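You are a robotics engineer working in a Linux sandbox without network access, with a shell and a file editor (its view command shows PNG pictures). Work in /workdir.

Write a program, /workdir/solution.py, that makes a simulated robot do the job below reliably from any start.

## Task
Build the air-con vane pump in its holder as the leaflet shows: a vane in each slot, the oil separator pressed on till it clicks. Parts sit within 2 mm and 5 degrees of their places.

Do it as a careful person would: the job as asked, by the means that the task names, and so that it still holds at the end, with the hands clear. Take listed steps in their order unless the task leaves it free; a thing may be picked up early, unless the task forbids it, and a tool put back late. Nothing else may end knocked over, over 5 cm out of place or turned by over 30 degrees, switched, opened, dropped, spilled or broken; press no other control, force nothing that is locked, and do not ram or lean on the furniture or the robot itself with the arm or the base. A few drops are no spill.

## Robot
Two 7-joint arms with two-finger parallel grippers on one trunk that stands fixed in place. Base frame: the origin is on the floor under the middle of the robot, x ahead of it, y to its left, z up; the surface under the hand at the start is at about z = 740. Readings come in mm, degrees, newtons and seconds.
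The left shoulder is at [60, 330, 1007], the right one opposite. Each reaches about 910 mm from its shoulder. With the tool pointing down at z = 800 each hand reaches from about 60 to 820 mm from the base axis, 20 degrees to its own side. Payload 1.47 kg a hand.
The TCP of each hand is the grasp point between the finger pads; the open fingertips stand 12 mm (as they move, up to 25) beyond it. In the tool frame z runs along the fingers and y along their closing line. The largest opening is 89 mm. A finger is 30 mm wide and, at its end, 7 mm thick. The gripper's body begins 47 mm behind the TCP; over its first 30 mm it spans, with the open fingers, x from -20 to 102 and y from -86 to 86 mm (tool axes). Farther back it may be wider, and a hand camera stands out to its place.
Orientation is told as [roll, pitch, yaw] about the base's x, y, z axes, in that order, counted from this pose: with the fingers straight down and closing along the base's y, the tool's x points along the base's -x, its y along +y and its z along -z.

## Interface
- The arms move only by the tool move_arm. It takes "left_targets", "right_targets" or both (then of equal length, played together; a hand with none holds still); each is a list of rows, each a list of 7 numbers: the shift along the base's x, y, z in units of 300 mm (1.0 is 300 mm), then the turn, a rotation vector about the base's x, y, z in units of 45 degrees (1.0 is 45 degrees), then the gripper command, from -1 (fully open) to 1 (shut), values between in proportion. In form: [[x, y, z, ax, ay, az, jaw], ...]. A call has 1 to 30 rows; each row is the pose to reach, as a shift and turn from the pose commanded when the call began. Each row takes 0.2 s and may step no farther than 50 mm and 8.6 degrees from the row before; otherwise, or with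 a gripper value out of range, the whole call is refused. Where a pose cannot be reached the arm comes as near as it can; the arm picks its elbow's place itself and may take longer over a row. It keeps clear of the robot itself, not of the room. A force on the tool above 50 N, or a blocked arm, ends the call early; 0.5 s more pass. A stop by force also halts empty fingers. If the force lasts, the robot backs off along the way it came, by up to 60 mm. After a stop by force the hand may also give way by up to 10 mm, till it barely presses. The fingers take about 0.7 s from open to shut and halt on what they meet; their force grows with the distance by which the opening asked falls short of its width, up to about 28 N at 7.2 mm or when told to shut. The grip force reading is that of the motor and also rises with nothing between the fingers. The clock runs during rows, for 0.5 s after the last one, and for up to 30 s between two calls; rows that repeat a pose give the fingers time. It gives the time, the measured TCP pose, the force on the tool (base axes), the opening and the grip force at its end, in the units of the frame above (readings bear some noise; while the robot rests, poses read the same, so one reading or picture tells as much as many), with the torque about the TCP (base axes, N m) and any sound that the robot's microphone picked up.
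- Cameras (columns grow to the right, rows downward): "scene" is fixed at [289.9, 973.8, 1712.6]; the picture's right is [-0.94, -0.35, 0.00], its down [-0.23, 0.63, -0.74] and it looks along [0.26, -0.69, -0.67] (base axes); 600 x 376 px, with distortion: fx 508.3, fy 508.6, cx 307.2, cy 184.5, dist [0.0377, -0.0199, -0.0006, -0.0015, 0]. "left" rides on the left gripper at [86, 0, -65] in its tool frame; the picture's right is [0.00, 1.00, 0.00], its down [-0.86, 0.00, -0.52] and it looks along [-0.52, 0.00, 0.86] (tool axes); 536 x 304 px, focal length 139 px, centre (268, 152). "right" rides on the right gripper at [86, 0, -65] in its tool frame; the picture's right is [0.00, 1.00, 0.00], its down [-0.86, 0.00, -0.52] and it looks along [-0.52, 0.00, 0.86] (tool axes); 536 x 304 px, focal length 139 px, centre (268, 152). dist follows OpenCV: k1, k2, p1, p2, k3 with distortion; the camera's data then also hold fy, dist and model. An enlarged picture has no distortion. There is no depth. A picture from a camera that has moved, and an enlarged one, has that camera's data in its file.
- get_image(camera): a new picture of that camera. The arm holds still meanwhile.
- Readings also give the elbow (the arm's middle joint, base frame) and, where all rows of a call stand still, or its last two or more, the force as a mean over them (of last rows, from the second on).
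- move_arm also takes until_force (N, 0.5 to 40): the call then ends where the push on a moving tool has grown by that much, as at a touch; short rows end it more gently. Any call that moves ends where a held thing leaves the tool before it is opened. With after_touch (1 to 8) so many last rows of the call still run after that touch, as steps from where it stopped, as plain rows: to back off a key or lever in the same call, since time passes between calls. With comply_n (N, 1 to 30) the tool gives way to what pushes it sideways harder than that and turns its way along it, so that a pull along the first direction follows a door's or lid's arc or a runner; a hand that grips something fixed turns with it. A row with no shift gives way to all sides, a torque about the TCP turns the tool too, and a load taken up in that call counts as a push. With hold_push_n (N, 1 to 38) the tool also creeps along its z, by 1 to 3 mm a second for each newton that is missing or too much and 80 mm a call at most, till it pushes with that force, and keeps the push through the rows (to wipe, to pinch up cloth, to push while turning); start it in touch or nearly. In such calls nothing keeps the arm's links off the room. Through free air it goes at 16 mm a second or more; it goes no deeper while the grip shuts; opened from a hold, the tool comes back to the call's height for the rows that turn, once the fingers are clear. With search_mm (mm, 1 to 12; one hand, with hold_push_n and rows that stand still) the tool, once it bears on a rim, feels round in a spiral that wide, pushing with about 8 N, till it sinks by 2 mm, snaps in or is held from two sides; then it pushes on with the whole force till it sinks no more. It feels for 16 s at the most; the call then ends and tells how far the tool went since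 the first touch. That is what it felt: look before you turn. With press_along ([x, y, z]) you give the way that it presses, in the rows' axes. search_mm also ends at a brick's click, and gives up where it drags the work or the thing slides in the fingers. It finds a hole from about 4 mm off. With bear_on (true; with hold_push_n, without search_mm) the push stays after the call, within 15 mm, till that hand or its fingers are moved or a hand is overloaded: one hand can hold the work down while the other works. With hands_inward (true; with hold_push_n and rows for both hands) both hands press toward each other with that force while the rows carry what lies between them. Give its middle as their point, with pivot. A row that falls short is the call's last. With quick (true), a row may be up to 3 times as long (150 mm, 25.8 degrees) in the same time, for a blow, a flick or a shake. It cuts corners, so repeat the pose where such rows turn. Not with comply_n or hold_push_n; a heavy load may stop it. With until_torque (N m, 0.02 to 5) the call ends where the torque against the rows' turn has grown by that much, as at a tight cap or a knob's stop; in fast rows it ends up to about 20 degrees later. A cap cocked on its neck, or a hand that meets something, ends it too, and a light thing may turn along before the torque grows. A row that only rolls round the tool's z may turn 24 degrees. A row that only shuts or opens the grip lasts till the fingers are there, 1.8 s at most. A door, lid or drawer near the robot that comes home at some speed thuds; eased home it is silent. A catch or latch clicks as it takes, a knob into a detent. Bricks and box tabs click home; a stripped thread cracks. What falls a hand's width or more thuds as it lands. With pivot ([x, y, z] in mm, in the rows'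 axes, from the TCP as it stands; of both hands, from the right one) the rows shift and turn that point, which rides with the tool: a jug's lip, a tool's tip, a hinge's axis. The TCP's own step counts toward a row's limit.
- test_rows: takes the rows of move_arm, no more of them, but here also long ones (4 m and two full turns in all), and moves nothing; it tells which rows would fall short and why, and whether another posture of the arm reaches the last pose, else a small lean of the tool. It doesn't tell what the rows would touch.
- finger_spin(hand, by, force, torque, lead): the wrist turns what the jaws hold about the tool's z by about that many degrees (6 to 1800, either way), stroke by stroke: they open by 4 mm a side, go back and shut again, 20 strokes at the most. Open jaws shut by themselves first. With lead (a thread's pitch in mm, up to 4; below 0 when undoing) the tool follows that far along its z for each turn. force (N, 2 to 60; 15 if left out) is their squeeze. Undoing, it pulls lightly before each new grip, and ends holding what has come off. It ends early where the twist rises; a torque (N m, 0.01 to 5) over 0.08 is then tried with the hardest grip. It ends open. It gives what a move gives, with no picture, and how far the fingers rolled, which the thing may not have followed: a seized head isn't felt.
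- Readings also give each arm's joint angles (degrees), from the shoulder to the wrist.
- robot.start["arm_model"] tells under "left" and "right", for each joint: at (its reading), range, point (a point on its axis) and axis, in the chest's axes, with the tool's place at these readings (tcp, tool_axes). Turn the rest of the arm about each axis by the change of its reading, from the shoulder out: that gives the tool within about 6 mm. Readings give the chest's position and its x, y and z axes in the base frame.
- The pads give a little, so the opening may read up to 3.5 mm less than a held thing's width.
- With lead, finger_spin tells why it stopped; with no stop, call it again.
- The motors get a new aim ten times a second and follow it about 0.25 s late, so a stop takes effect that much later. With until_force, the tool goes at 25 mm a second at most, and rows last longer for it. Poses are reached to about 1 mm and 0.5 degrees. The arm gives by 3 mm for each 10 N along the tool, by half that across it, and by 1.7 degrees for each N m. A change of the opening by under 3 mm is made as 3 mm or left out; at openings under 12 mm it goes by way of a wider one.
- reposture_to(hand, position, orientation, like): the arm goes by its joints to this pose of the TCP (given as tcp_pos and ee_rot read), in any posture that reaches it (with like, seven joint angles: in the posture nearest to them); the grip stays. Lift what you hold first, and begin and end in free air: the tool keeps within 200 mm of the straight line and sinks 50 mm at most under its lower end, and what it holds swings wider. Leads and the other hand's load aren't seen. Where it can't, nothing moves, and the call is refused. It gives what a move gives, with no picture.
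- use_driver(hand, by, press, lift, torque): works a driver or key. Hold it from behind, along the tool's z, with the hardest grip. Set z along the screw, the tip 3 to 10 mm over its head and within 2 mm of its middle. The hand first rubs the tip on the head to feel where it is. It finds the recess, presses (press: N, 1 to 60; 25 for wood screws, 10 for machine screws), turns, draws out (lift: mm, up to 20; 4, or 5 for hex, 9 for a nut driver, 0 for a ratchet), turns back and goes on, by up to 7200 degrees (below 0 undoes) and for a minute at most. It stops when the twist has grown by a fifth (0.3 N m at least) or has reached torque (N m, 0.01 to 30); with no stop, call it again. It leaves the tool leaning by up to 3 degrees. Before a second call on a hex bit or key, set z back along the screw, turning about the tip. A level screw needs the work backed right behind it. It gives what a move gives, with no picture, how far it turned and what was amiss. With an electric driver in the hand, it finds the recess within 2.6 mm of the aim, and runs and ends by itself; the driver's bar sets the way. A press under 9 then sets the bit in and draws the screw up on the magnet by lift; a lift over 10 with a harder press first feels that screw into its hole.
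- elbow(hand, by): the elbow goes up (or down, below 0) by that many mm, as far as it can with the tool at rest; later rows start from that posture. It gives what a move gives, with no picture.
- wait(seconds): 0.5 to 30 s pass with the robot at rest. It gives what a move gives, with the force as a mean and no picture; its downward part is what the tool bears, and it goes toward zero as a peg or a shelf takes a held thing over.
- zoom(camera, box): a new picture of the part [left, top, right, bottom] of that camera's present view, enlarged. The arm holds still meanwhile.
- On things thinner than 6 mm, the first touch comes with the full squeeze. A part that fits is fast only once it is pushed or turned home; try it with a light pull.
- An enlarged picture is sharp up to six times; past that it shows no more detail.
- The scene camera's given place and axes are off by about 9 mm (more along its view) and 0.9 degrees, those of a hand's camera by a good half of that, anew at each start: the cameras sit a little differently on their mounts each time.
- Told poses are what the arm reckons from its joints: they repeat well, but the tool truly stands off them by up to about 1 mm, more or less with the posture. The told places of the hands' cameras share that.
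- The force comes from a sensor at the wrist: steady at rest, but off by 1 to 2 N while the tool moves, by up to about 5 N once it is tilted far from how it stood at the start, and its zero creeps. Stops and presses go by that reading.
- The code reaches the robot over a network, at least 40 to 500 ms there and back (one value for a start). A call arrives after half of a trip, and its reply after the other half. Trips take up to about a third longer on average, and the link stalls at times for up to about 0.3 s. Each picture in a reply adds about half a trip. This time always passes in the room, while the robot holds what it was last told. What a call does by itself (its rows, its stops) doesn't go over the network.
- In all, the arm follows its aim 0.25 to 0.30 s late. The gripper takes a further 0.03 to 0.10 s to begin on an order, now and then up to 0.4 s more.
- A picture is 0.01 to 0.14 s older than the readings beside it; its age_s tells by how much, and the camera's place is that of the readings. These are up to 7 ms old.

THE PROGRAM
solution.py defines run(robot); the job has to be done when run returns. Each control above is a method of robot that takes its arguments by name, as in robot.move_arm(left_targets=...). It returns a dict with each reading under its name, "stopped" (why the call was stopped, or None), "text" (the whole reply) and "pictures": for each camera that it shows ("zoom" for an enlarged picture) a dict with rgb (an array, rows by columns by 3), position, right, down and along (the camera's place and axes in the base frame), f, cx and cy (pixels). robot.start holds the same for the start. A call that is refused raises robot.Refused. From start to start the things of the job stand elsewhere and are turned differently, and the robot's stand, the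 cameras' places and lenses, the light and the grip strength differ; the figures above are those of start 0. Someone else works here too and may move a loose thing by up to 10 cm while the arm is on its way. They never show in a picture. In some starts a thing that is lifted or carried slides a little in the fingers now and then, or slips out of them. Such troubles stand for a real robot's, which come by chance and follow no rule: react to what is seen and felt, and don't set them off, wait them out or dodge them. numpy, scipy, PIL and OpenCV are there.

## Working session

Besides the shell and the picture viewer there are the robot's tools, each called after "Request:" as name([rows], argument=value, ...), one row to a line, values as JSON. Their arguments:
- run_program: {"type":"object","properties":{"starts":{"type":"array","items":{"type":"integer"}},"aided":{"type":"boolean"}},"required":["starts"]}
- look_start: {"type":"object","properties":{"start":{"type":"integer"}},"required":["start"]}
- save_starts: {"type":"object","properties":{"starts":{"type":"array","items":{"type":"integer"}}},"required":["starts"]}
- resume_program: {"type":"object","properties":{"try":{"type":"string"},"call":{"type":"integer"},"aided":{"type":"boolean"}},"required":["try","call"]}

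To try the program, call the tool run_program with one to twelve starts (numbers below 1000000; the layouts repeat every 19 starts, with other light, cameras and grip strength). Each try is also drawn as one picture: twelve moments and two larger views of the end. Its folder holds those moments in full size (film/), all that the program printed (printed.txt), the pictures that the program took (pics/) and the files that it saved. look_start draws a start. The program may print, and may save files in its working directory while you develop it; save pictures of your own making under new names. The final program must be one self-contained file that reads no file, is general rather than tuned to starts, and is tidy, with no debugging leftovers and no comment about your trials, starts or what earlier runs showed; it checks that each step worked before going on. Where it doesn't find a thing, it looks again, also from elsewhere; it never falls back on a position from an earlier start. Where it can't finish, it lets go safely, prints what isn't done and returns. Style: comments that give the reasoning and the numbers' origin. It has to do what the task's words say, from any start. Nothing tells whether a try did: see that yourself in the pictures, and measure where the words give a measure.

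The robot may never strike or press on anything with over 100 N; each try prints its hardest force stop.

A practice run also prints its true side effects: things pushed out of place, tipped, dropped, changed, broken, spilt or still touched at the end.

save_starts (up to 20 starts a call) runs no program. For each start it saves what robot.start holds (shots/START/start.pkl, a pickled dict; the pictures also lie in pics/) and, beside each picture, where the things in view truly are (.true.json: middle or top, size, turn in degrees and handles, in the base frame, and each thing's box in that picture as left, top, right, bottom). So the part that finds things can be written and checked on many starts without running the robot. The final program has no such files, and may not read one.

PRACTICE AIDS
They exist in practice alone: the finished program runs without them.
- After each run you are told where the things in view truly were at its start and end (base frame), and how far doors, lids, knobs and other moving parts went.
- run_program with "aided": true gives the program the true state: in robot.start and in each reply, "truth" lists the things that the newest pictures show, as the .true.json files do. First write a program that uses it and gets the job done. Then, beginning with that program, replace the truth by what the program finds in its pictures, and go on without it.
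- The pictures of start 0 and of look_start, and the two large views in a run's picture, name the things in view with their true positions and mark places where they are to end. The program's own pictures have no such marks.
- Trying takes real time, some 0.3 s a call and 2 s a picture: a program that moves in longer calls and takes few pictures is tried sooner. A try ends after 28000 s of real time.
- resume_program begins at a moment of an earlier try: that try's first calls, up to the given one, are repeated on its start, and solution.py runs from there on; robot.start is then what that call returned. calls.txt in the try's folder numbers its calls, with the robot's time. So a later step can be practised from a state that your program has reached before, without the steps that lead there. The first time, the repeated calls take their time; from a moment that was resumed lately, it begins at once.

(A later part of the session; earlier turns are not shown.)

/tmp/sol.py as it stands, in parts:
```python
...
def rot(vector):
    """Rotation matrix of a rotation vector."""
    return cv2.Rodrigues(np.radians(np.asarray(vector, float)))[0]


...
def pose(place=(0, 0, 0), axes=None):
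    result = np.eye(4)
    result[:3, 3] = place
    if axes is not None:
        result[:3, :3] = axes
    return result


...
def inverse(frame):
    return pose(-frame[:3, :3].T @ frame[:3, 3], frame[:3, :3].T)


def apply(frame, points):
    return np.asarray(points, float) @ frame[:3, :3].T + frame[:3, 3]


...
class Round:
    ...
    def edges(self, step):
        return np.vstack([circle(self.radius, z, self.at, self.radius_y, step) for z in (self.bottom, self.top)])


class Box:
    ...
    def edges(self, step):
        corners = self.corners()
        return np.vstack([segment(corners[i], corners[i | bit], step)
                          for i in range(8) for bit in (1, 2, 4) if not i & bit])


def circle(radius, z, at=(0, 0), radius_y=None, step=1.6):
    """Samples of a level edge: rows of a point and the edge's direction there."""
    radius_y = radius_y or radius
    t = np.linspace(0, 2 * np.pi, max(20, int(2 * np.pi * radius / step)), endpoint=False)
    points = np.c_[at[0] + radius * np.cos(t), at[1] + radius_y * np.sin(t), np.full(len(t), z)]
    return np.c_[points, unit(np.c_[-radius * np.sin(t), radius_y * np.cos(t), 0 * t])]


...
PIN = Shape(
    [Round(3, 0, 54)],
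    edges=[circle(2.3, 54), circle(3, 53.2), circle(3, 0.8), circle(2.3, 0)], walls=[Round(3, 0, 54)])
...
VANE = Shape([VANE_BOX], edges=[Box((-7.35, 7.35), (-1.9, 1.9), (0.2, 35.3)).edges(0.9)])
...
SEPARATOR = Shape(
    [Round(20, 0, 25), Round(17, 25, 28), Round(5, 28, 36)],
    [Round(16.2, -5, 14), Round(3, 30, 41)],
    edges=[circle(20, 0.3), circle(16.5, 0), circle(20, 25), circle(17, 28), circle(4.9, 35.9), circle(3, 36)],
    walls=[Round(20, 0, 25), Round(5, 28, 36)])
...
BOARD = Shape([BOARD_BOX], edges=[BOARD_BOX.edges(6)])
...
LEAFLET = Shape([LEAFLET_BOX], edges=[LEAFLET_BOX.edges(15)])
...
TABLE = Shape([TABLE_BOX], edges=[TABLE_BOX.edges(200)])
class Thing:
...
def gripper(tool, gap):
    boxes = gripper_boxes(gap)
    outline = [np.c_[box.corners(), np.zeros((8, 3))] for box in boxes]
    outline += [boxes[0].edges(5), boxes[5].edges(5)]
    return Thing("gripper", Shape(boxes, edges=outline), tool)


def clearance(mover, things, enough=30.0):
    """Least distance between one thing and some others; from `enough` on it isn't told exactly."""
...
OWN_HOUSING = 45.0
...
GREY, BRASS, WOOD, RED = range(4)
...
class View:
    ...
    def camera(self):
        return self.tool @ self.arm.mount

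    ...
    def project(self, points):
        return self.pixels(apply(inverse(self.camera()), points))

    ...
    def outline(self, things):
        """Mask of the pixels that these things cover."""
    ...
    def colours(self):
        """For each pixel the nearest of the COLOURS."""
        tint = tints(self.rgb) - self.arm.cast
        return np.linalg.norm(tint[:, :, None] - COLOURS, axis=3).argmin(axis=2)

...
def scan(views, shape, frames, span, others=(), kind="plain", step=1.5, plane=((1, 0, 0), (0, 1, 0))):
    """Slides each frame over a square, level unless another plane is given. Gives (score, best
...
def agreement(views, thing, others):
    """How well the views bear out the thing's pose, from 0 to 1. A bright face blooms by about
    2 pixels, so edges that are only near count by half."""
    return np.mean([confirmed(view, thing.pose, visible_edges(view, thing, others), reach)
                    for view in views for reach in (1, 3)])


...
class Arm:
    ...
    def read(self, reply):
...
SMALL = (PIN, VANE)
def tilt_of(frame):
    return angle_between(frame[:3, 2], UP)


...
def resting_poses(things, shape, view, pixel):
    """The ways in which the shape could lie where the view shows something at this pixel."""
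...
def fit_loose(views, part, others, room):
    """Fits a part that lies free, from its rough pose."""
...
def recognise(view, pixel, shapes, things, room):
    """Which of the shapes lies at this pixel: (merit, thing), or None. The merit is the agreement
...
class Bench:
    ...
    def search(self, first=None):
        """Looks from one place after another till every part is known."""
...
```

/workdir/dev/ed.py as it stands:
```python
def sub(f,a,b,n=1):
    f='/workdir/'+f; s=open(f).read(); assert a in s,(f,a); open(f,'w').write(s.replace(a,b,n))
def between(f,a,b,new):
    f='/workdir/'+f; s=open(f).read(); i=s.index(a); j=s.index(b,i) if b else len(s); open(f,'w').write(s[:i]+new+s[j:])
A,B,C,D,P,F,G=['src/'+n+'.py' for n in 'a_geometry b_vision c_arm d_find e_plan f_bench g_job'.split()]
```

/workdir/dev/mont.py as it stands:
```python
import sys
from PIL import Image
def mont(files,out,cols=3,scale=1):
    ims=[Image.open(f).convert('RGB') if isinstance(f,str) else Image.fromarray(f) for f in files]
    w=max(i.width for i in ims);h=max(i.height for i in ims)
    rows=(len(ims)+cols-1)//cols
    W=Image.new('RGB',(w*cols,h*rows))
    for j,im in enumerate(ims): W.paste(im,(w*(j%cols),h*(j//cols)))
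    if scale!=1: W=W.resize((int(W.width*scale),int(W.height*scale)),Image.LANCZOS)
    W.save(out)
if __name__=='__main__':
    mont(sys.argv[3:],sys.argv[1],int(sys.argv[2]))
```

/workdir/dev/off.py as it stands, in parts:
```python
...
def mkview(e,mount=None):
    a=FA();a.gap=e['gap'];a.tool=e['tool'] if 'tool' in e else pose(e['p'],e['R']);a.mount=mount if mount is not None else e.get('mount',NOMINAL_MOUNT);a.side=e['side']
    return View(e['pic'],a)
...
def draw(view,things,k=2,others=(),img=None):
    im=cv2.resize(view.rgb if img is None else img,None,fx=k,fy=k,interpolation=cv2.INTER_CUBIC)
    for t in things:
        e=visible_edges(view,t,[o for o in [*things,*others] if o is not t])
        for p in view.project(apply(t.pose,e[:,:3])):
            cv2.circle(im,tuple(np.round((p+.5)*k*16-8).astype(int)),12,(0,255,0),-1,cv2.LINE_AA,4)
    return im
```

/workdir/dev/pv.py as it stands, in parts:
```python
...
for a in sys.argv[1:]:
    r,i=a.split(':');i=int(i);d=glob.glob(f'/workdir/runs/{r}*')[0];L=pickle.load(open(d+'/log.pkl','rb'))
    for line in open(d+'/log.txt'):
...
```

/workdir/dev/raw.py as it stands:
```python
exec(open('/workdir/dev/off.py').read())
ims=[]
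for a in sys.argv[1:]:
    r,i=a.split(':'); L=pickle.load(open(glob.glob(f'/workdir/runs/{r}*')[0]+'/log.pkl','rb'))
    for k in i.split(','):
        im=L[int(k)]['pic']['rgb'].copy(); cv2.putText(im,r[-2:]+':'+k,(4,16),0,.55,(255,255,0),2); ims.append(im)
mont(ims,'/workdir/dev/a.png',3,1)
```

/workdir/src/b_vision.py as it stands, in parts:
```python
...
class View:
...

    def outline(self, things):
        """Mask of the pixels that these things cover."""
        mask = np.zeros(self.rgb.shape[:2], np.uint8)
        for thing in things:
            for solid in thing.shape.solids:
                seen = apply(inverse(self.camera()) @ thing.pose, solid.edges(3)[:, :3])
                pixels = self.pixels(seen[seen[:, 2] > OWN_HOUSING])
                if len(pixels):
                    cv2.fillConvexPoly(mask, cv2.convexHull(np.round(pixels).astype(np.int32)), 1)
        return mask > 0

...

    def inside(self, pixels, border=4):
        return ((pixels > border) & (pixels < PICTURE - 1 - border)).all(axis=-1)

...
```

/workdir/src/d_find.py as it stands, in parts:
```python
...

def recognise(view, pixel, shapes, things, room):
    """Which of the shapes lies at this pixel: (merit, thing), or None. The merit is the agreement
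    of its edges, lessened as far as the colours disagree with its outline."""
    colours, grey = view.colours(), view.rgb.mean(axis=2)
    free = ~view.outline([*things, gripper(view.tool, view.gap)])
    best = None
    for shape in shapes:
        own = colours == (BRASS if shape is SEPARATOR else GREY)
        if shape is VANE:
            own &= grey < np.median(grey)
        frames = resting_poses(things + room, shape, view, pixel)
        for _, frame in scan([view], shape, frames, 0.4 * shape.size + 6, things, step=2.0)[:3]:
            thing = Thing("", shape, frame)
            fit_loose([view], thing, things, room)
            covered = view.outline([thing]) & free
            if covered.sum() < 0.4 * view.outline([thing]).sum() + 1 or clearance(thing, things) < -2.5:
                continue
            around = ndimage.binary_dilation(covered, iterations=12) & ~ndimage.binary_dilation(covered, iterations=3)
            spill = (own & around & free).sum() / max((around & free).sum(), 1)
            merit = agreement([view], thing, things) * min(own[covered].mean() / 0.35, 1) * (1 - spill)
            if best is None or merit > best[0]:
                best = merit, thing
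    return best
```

View /workdir/dev/a.png

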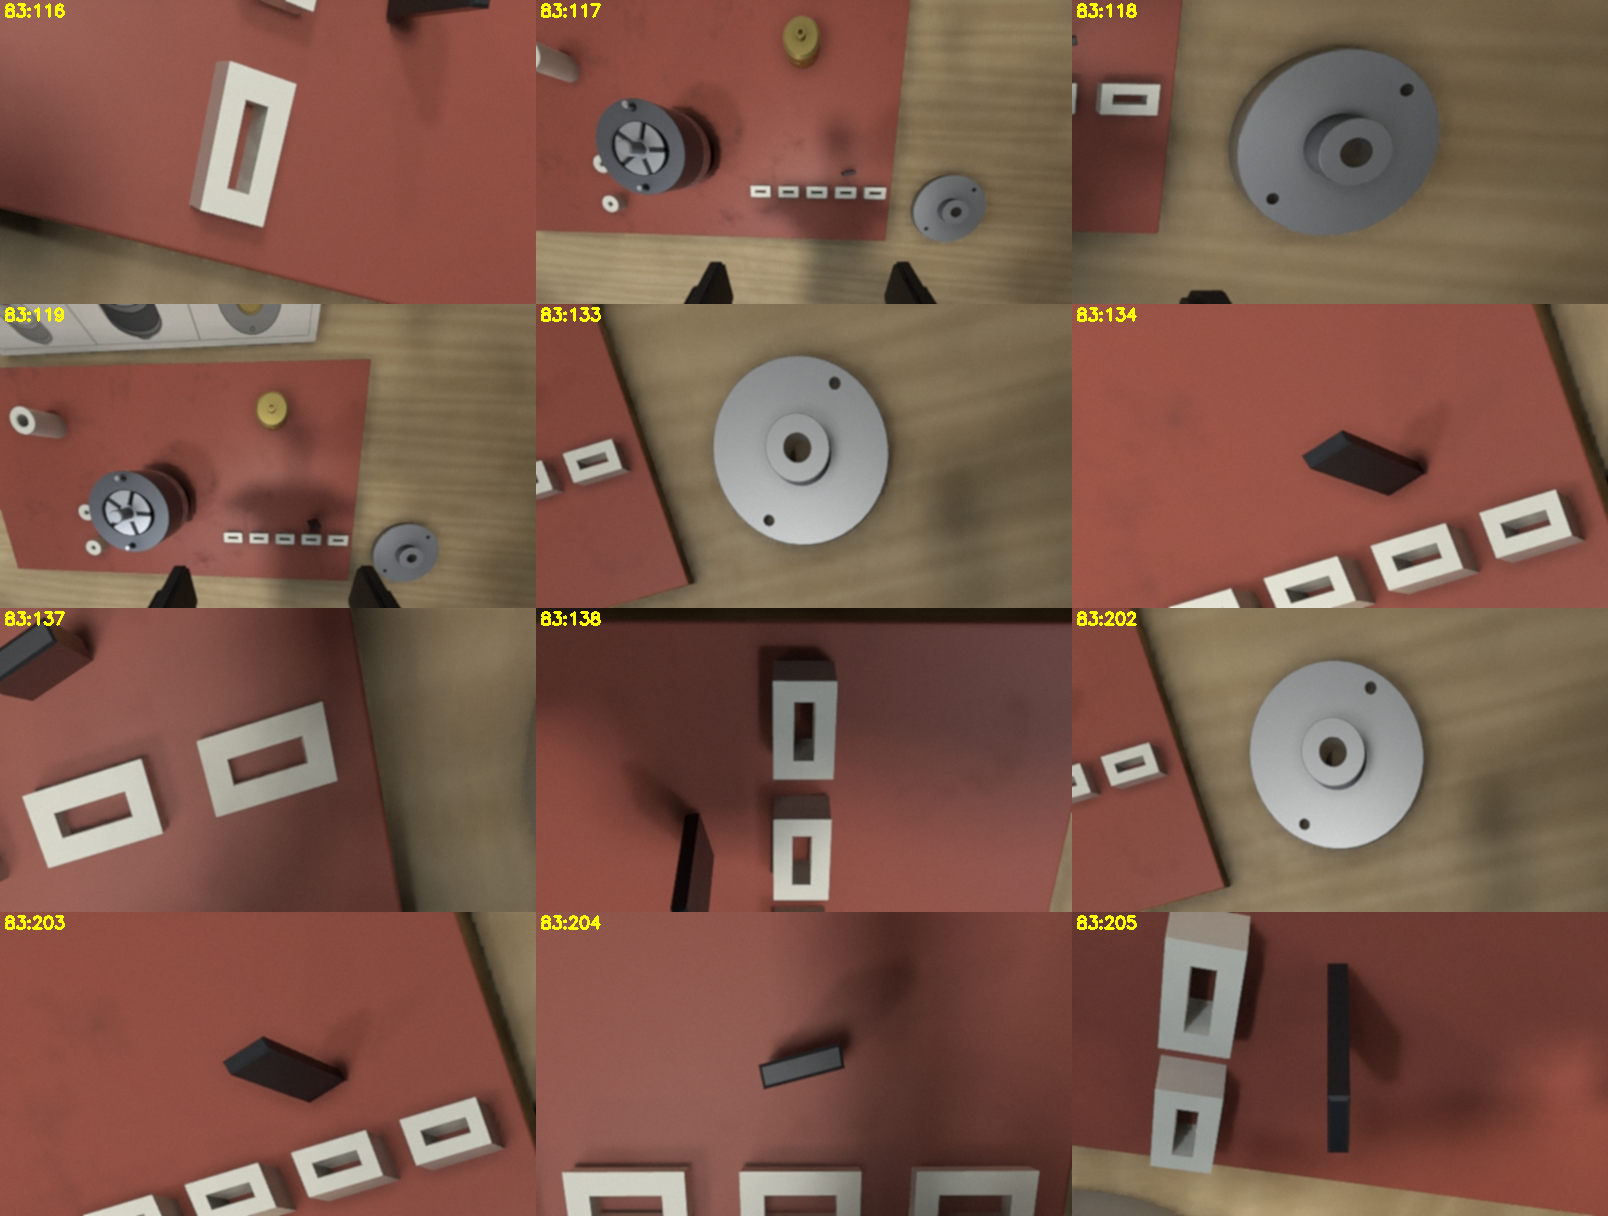

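```bash
cd /workdir && sed -n '/DROP/,/v44\] TROUBLE/p' runs/021_start97/log.txt | cut -c1-170; sed -n '/DROP/,/v46\] TROUBLE/p' runs/021_start88/log.txt | cut -c1-170 | head -20;  sed -n '/v100\] TROUBLE/,+12p' runs/021_start88/log.txt | cut -c1-170; python3 dev/raw.py 021_start97:30,31,32,33,34,35 021_start88:31,32,33,34,35,36
```

```text
[168s c97 v29] DROP dowel pin 1 0.17 [-2.23 86.78 62.64]
[169s c98 v29]    # move_arm heard: thud
[170s c99 v29] TROUBLE the dowel pin 1 has slipped out of the fingers
[179s c104 v30] measure dowel pin 1 [581.44 205.73 751.93] [-0.3   0.27  0.05] 0.26
[241s c139 v40] patch [460.62 257.9  780.  ] 292 (0.00 [478.03 275.84 743.02] 90.00 ['dowel pin 1'])
[244s c141 v41] patch [460.46  26.5  780.  ] 222 (0.00 [479.6   24.61 742.75] 90.00 ['dowel pin 1'])
[262s c152 v44] TROUBLE the dowel pin 1 isn't to be seen
[188s c95 v30] DROP dowel pin 1 0.24 [-2.88 86.26 61.22]
[189s c96 v30]    # move_arm heard: thud
[190s c97 v30] TROUBLE the dowel pin 1 has slipped out of the fingers
[200s c102 v31] measure dowel pin 1 [582.53 155.78 751.89] [ 0.33 -0.23 -0.25] 0.26
[269s c137 v41] patch [459.58 197.42 780.  ] 364 (0.00 [478.16 202.92 742.75] 90.00 ['dowel pin 1'])
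[272s c139 v42] patch [460.18 -25.26 780.  ] 252 (0.03 [473.31 -13.2  754.67] 90.00 ['dowel pin 1'])
[280s c144 v44] patch [624.6 324.7 780. ] 36 (0.00 [650.8  313.63 742.76] 90.00 ['dowel pin 1'])
[295s c152 v46] TROUBLE the dowel pin 1 isn't to be seen
[893s c494 v118] DROP cylinder 0.76 [-11.93   2.13  66.97]
[896s c496 v118] TROUBLE the cylinder has slipped out of the fingers
[907s c501 v119] measure cylinder [591.15  38.92 798.31] [  6.05  -0.46 179.52] 0.33
[916s c506 v121] patch [527.53  10.21 780.  ] 3312 (0.39 [547.4   24.65 816.35] 0.00 ['cylinder'])
[934s c513 v123] patch [514.84  45.34 780.  ] 2380 (0.32 [529.03  37.24 757.56] 9.32 ['cylinder'])
[950s c519 v125] patch [520.06  -8.03 780.  ] 2445 None
[962s c524 v127] patch [535.17 -10.44 780.  ] 2893 None
[976s c530 v129] patch [532.67  53.4  780.  ] 3303 (0.32 [541.7    0.05 816.91] 3.90 ['cylinder'])
[992s c536 v131] patch [527.03   5.55 780.  ] 598 None
[998s c538 v132] patch [521.98  51.62 780.  ] 123 None
[1011s c543 v134] patch [527.6   16.42 780.  ] 113 (0.30 [573.06  61.1  817.29] 0.00 ['cylinder'])
[1027s c549 v136] patch [515.54  28.84 780.  ] 422 None
[629s c327 v100] TROUBLE the dowel pin 1 isn't to be seen
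[638s c331 v101] measure dowel pin 1 [582.61 155.18 751.88] [-0.32 -0.13 -0.25] 0.26
[648s c336 v103] patch [596.23 124.16 780.  ] 30 (0.94 [595.81 126.3  779.01] 0.00 ['dowel pin 1'])
[653s c339 v104] measure dowel pin 1 [595.58 126.22 752.03] [-0.  -0.   0.1] 0.88
[653s c339 v104] plan dowel pin 1 left [ 0.    0.   61.87] 0.00 0 6
[657s c342 v105] measure dowel pin 1 [595.21 126.57 752.03] [-0.   -0.    0.08] 0.86
[669s c350 v105] gripped dowel pin 1 5.90 6 [ 0.2 -0.1  0.1]
[671s c351 v105] lifted 5.90 [0.5 0.1 0.4] [-0.01  0.08  0.  ]
[676s c355 v106] in hand [ 0.14 -0.2  -0.01  0.01  0.13 -0.  ] 0.57 5.90 [0.4 0.5 0.4]
[676s c355 v106] ends [0.99 0.95]
[681s c359 v107] pump [-0.27  0.17  0.11  0.    0.    0.06] 0.83
[686s c363 v107] down [ 0.69  0.15  6.83 -0.17 -0.52  0.28] [ 2.2 -0.8 -0.6] [-0.09 -0.04  0.03] short 6.83
[694s c369 v108] pump [-0.43 -0.06  0.08  0.    0.    0.53] 0.88
```

View /workdir/dev/a.png

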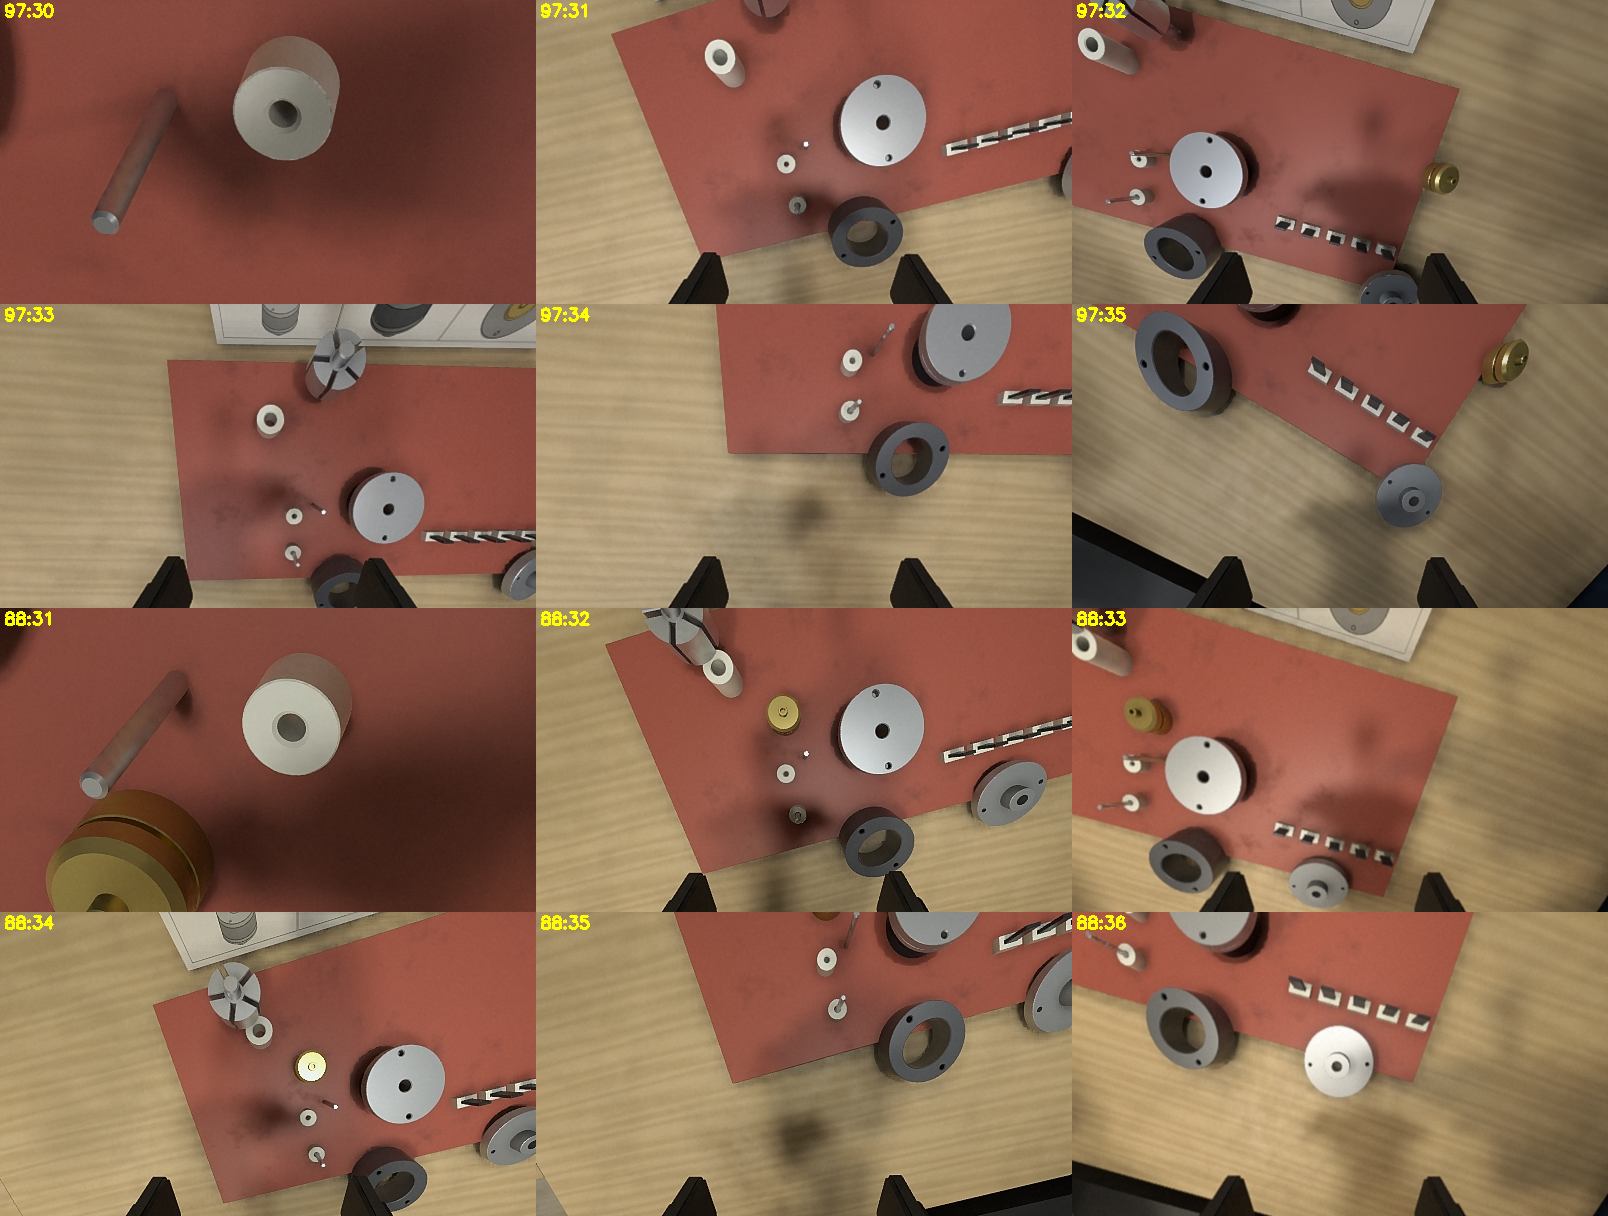

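```bash
cd /workdir && cat > dev/slips.py <<'E'
import glob,re,numpy as np,json
for d in sorted(glob.glob('/workdir/runs/0*')):
    try: lines=open(d+'/log.txt').read().split('\n')
    except: continue
    try: J={int(l.split()[0]):l for l in open(d+'/joints.txt')}
    except: J={}
    head=None;last=None;drop=-9;side=None
    for i,l in enumerate(lines):
        m=re.match(r'\[(\d+)s c(\d+) v\S+\] (.*)',l)
        if not m: continue
        t,c,s=int(m[1]),int(m[2]),m[3]
        if s.startswith('mount'): head=np.array(re.findall(r'\[(.*?)\]',s)[2].split(),float)
        if s.startswith('plan'): side='left' if ' left ' in s else 'right'
        if s.startswith('lifted'): last=(t,c)
        if s.startswith('DROP'): drop=t
        if 'slipped out' in s and t-drop>5 and last:
            def pos(c):
                c=max(k for k in J if k<=c); v=re.findall(r'\[(.*?)\]',J[c]); return np.array(v[0 if side=='left' else 3].split(','),float)
            nxt=[x for x in lines[i+1:] if re.search(r'measure|patch',x)][:1]
            try: print(d[-12:],s[12:24],'dt',t-last[0],'moved',pos(c)-pos(last[1]),'from head',(pos(c)-head).round())
            except Exception as e: print(d[-12:],s[12:24],'dt',t-last[0])
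E
python3 dev/slips.py
```

```text
/012_start39 dowel pin 2  dt 4
/012_start47 dowel pin 2  dt 2
/015_start58 rotor has sl dt 0 moved [0. 0. 0.] from head [144. 155.  80.]
/015_start69 vane 1 has s dt 0 moved [0. 0. 0.] from head [ -49. -105.   22.]
/016_start69 dowel pin 2  dt 4 moved [-114.   85.  -17.] from head [-183.  202.   19.]
/017_start58 vane 2 has s dt 0 moved [0. 0. 0.] from head [ -49. -132.   23.]
/017_start69 vane 5 has s dt 0 moved [0. 0. 0.] from head [ -50. -259.   23.]
/018_start77 vane 2 has s dt 0 moved [0. 0. 0.] from head [ -50. -131.   23.]
/018_start77 vane 3 has s dt 0 moved [0. 0. 0.] from head [ -50. -166.   23.]
/018_start81 vane 1 has s dt 53 moved [50. 80. 94.] from head [  1. -26. 117.]
019_start104 vane 3 has s dt 0 moved [0. 0. 0.] from head [ -51. -169.   22.]
/019_start86 vane 1 has s dt 3 moved [55. 84. 94.] from head [  5.  -9. 117.]
/019_start86 vane 1 has s dt 12 moved [-56.  42. 107.] from head [-70. -83. 106.]
/020_start88 vane 4 has s dt 2 moved [ 0.  0. 87.] from head [ -50. -207.  110.]
/020_start91 rotor has sl dt 2 moved [ 0.  1. 86.] from head [ 122. -133.  168.]
/020_start91 vane 1 has s dt 0 moved [0. 0. 0.] from head [-50. -92.  23.]
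/020_start91 rear plate h dt 4 moved [-93. 164. 112.] from head [  -7. -138.  120.]
/020_start94 vane 4 has s dt 4 moved [ 29. 145.  93.] from head [-20. -76. 116.]
/021_start83 dowel pin 1  dt 2 moved [-1.  0. 88.] from head [-16. 116. 124.]
/021_start83 dowel pin 2  dt 4 moved [ -40. -136.   56.] from head [-111.  -20.   92.]
/021_start83 vane 3 has s dt 15 moved [-60.  95. 115.] from head [-72. -19. 117.]
/021_start83 vane 5 has s dt 4 moved [60. 95. 95.] from head [  10. -163.  117.]
/021_start83 vane 5 has s dt 5 moved [ 68. 120.  95.] from head [ 44. -98. 122.]
/021_start98 dowel pin 2  dt 0 moved [0. 0. 0.] from head [-60.  86.  36.]
```

```bash
cd /workdir && python3 dev/raw.py 021_start98:78,79,80 021_start99:58,59,60,61,64,65 021_start88:119,120,121 && sed -n '/DROP rotor/,/v65\] TROUBLE/p' runs/021_start99/log.txt | cut -c1-170; cat dev/plans.py | head -40
```

```text
[496s c320 v57] DROP rotor 0.27 [-88.99 117.03  63.97]
[498s c322 v57] TROUBLE the rotor has slipped out of the fingers
[505s c329 v59] ends 0.77 0.06
[505s c329 v59] ends 0.94 0.14
[505s c329 v59] ends 0.09 0.93
[505s c329 v59] patch [655.46 146.95 780.  ] 1829 (0.89 [649.6  145.01 778.33] 90.00 ['rotor'])
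[514s c332 v60] ends 0.96 0.12
[514s c332 v60] measure rotor [606.82 126.14 777.61] [-80.39  49.7  -53.15] 0.89
[514s c332 v60] drag left 0.00 [-56.   0.   0.]
[525s c335 v60] on it [ 0.36 -0.2  -1.27  0.35  0.2  -0.  ]
[529s c336 v60] dragged [-55.64  -0.9  -17.67   0.26   0.15   0.  ] [ 0.2  0.2 -0.2]
[531s c337 v60] TROUBLE no hand can take the rotor as it lies
[538s c342 v61] ends 0.24 0.96
[538s c342 v61] measure rotor [657.09 175.82 776.91] [ 83.16 -46.41 -56.96] 0.25
[538s c342 v61] TROUBLE the rotor isn't where it was
[546s c348 v63] ends 0.95 0.05
[546s c348 v63] ends 0.93 0.06
[546s c348 v63] ends 0.00 0.39
[546s c348 v63] patch [656.11 152.63 780.  ] 1900 (0.80 [650.16 151.88 776.9 ] 90.00 ['rotor'])
[553s c351 v64] ends 0.95 0.07
[553s c351 v64] measure rotor [607.08 133.41 776.96] [-114.49  -24.22 -114.7 ] 0.86
[553s c351 v64] drag left 0.00 [-60.14 -21.89   0.  ]
[563s c354 v64] on it [-0.02  1.03 14.98  0.04  0.14 -0.1 ]
[564s c355 v64] TROUBLE no hand can take the rotor as it lies
[572s c360 v65] ends 0.91 0.31
[572s c360 v65] measure rotor [607.14 133.95 776.94] [-114.15  -23.11 -113.85] 0.86
[572s c360 v65] drag left 0.00 [-60.14 -21.89   0.  ]
[584s c363 v65] on it [ 0.09 -0.37 14.7  -0.17 -0.1  -0.1 ]
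[586s c364 v65] TROUBLE no hand can take the rotor as it lies
exec(open('/workdir/dev/off.py').read())
import time
class R:
    def __init__(s,n):
        s.start=pickle.load(open(f'/workdir/shots/{n}/start.pkl','rb'))
N={'oval-bore cylinder':'cylinder','slotted rotor':'rotor','compressor rear plate':'plate','oil separator':'separator'}
def job(s):
    j=Job(R(s)); j.head.pose=pose([*head_of(s),798]); j.set_site(j.head.pose); T=truth(s)
    for parts, shape, spots, turn in ((j.pins, CUP, PIN_CUPS, 0), (j.vanes, BLOCK, VANE_BLOCKS, 90)):
        for part, spot in zip(parts, spots):
            part.pose = j.site @ pose([*spot, BOARD_Z]) @ spun(turn)
            j.holders[part] = Thing("holder", shape, part.pose)
    j.fixtures = [*j.holders.values(), Thing("stand", STAND, j.site @ pose([*SPARE_STAND, BOARD_Z]))]
    for n,a in N.items():
        if n not in T: continue
        t=T[n];p=getattr(j,a);c=np.array(t['centre'],float)
        z=first_hits(j.room[1:],c+30*UP,-UP)[2]
        p.pose=pose([c[0],c[1],z],rot([0,0,t.get('turn_deg',t.get('yaw',0))+90]))
    for a in j.arms: a.tool=a.home;a.parked=True
    return j
if __name__=='__main__':
  print(truth(0)['slotted rotor'].keys())
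  for s in map(int,sys.argv[1:]):
    j=job(s);out=[];t0=time.time()
    for p in j.parts:
        if p.pose is None: out.append('?'); p.pose=j.place_of(p); j.fitted.append(p); continue
        pl=j.planner(p).for_upright(j.goals(p))
        out.append('NONE' if pl is None else f"{pl.arm.side[0]}{180-tilt_of(pl.grasp):.0f}"+(f"e{pl.early}" if pl.early else '')+f"b{min(pl.arm.posture(f@pl.grasp)[2] for f in (p.pose,pl.goal)):.0f}")
        p.pose=j.place_of(p); j.fitted.append(p)
    print(s,*out,f'{time.time()-t0:.0f}s')
```

View /workdir/dev/a.png

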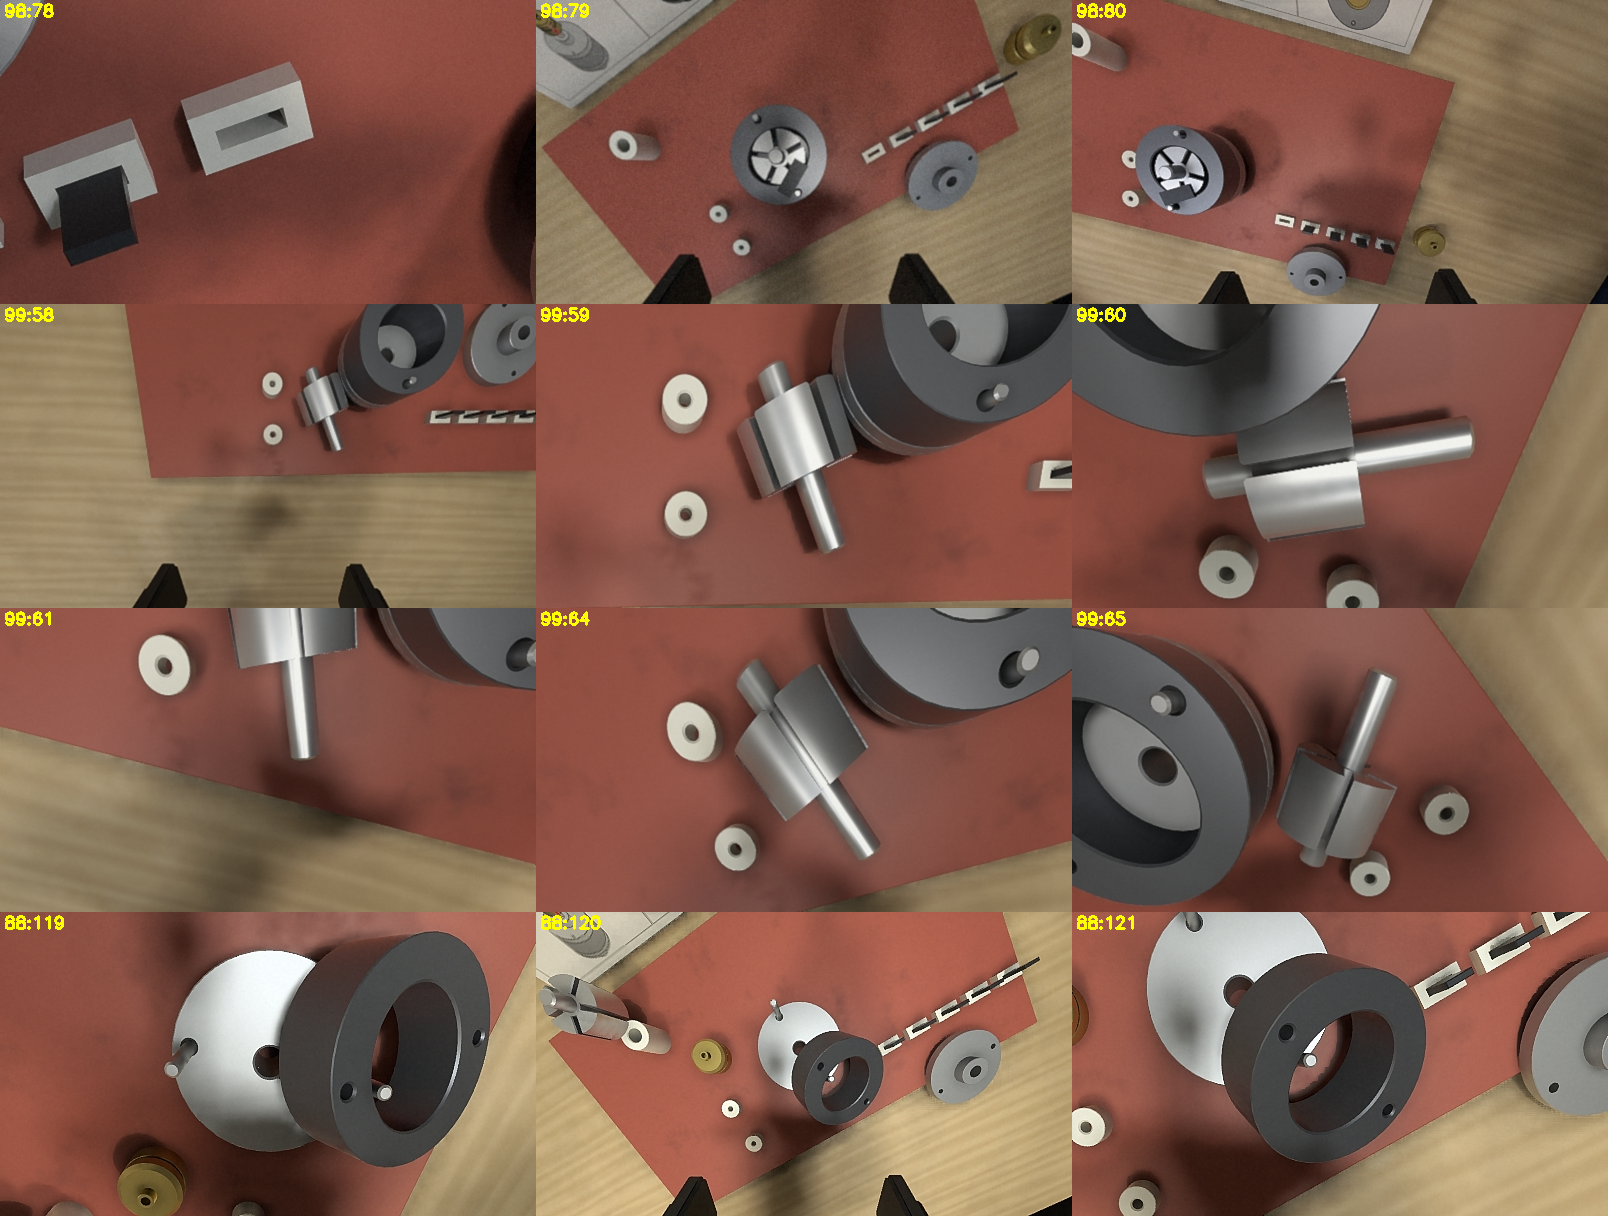

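```bash
cd /workdir && cp -r src src_v4 && cat > dev/lost.py <<'E'
"""offline: wide views of searches with the things known then"""
exec(open('/workdir/dev/off.py').read())
import re,time
def load(run):
    d=glob.glob(f'/workdir/runs/{run}*')[0];L=pickle.load(open(d+'/log.pkl','rb'));txt=open(d+'/log.txt').read()
    head=np.array(re.findall(r'\[(.*?)\]',re.findall(r'mount right.*',txt)[0])[2].split(),float)
    yaw=float(re.search(r'row \[.*?\] (\S+)',txt)[1])
    site=pose(head,rot([0,0,yaw]))
    room=[Thing(n,s,site) for n,s in (('leaflet',LEAFLET),('board',BOARD),('table',TABLE))]
    return L,site,room
def view(L,i):
    v=mkview(L[i]);v.arm.cast=L[i]['cast'];return v
def known(L,i,k=-1):
    return [Thing(n,globals()[n],p) for n,p in L[i]['fits'][k]['others']]
def wides(L,a,b): return [i for i in range(a,b+1) if abs(L[i]['pic']['f']-209)<2]
CASES={'021_start97':(30,202,PIN,(596,176,779)),'021_start88':(31,103,PIN,(595.5,126.3,779)),
       '021_start83':(116,203,VANE,(574,-276,770)),'021_start96':(103,198,VANE,(682,6,770)),'021_start98':(78,110,VANE,(623,39,836))}
def specks(v,size=11,k=0.14):
    tone=(v.tone*40).astype(np.uint8)
    c=np.abs(v.tone-cv2.medianBlur(np.clip((v.tone-3)*90,0,255).astype(np.uint8),size)/90-3).max(axis=2)
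    return c
if __name__=='__main__':
    ims=[]
    for run,(a,b,shape,p) in CASES.items():
        L,site,room=load(run);things=known(L,a,1)
        for i in wides(L,a,b)[:4]:
            v=view(L,i);c=specks(v)
            kn=ndimage.binary_dilation(v.outline([*things,room[0],gripper(v.tool,v.gap)]),iterations=3)
            im=np.dstack([np.clip(c*600,0,255)]*3).astype(np.uint8);im[kn]=im[kn]//3+[0,0,60]
            im[(c>0.14)&~kn]=[255,0,0]
            cv2.circle(im,tuple(v.project(np.array(p,float)).astype(int)),18,(0,255,0),1)
            cv2.putText(im,f'{run[-2:]}:{i} {v.grain:.3f}',(4,16),0,.55,(255,255,0),2);ims.append(im)
    mont(ims,'/workdir/dev/a.png',4,0.8)
E
python3 dev/lost.py
```

```text
(no output)
```

View /workdir/dev/a.png

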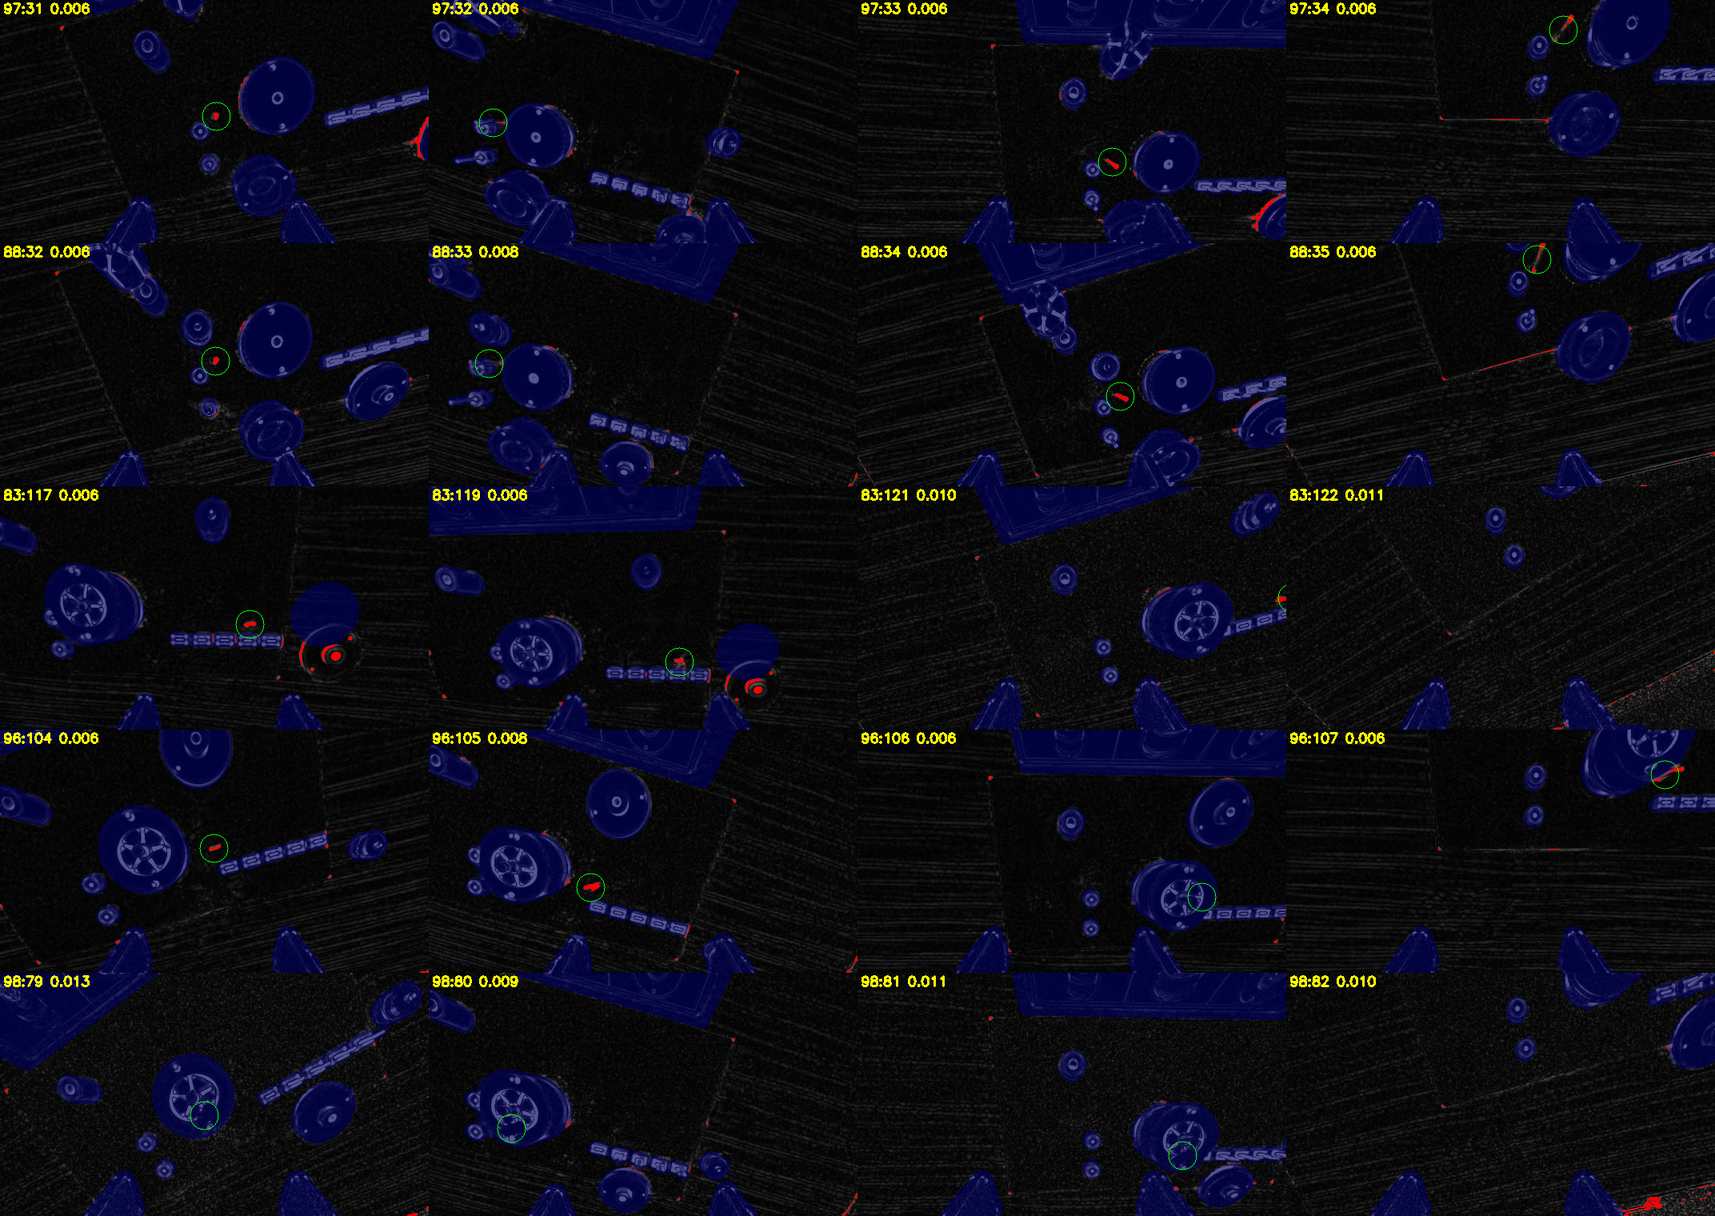

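```bash
cd /workdir && cat > /tmp/e1.py <<'E'
exec(open('/workdir/dev/ed.py').read())
sub(B,'''    def outline(self, things):
        """Mask of the pixels that these things cover."""
        mask = np.zeros(self.rgb.shape[:2], np.uint8)
        for thing in things:
            for solid in thing.shape.solids:
                seen = apply(inverse(self.camera()) @ thing.pose, solid.edges(3)[:, :3])
                pixels = self.pixels(seen[seen[:, 2] > OWN_HOUSING])
                if len(pixels):
''','''    def outline(self, things, above=0.0):
        """Mask of the pixels that these things cover with what they have above that height."""
        mask = np.zeros(self.rgb.shape[:2], np.uint8)
        for thing in things:
            for solid in thing.shape.solids:
                points = apply(thing.pose, solid.edges(3)[:, :3])
                seen = apply(inverse(self.camera()), np.maximum(points, [-np.inf, -np.inf, above]))
                pixels = self.pixels(seen[seen[:, 2] > OWN_HOUSING])
                if len(pixels) and points[:, 2].max() > above:
''')
sub(B,'''    def inside(self''','''    def specks(self, size):
        """Mask of the pixels that differ by over 14 % from most others in a square of that size.
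        It shows a pin, which mirrors the board's red, and a vane that is seen end on."""
        ground = np.log(cv2.medianBlur(self.rgb, size) + 25.0)
        return np.abs(self.tone - ground).max(axis=2) > 0.14

    def inside(self''')
between(D,'def recognise(',None,'''def recognise(view, pixel, shape, things, room, span=0.0):
    """How well the shape fits what lies at this pixel, or up to `span` mm from it, and its pose there.
    The merit is the agreement of its edges, lessened as far as the colours disagree with its outline."""
    grey, hand = view.rgb.mean(axis=2), gripper(view.tool, view.gap)
    own = view.colours() == (BRASS if shape is SEPARATOR else GREY)
    if shape is VANE:
        own &= grey < np.median(grey)
    standing_out = own | view.specks(101) if shape in SMALL else own
    free = ~view.outline([*things, hand])
    frames = resting_poses(things + room, shape, view, pixel)
    best = 0.0, None
    for _, frame in scan([view], shape, frames, max(span, 0.4 * shape.size + 6), things, step=2.0)[:4]:
        thing = Thing("", shape, frame)
        fit_loose([view], thing, things, room)
        whole = view.outline([thing])
        covered = whole & ~view.outline([*things, hand], above=thing.points()[:, 2].min() + 3)
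        if covered.sum() < 0.4 * whole.sum() + 1 or clearance(thing, things) < -2.5:
            continue
        around = ndimage.binary_dilation(covered, iterations=12) & ~ndimage.binary_dilation(covered, iterations=3) & free
        spill = (own & around).sum() / max(around.sum(), 1)
        merit = agreement([view], thing, things) * min(standing_out[covered].mean() / 0.35, 1) * (1 - spill)
        best = max(best, (merit, thing.pose), key=lambda entry: entry[0])
    return best
''')
E
python3 /tmp/e1.py && cat > dev/rec.py <<'E'
"""re-run recognise on all logged patch views with small parts"""
exec(open('/workdir/dev/lost.py').read().split("if __name__")[0])
ims=[]
for d in sorted(glob.glob('/workdir/runs/0[12]*')):
    run=d.split('/')[-1]
    if int(run[:3])<16 or not any(a in run for a in sys.argv[1:]): continue
    txt=open(d+'/log.txt').read()
    ms=list(re.finditer(r" v(\d+)\] patch \[(.*?)\] (\d+) \(([\d.]+) \[(.*?)\] ([\d.]+) \['(vane|dowel)",txt))
    if not ms: continue
    L,site,room=load(run);n=0
    for m in ms:
        i=int(m[1]);old=float(m[4])
        if old<0.3:
            n+=1
            if n>5: continue
        v=view(L,i);shape=VANE if m[7]=='vane' else PIN;things=known(L,i)
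        t0=time.time();merit,fr=recognise(v,v.project(np.array(m[2].split(),float)),shape,things,room)
        print(run,i,m[7],m[3],old,'->',f'{merit:.2f}',None if fr is None else (apply(fr,shape.middle),round(tilt_of(fr))),f'{time.time()-t0:.1f}s')
        if merit>0.3:
            im=draw(v,[Thing('',shape,fr)],1,things);cv2.putText(im,f'{run[1:3]}_{run[-2:]}:{i} {merit:.2f}',(4,16),0,.55,(255,255,0),2);ims.append(im)
mont(ims,'/workdir/dev/a.png',4,0.8)
E
python3 dev/rec.py 0
```

```text
Traceback (most recent call last):
  File "/workdir/dev/rec.py", line 10, in <module>
    L,site,room=load(run);n=0
                ~~~~^^^^^
  File "<string>", line 7, in load
TypeError: 'NoneType' object is not subscriptable
```

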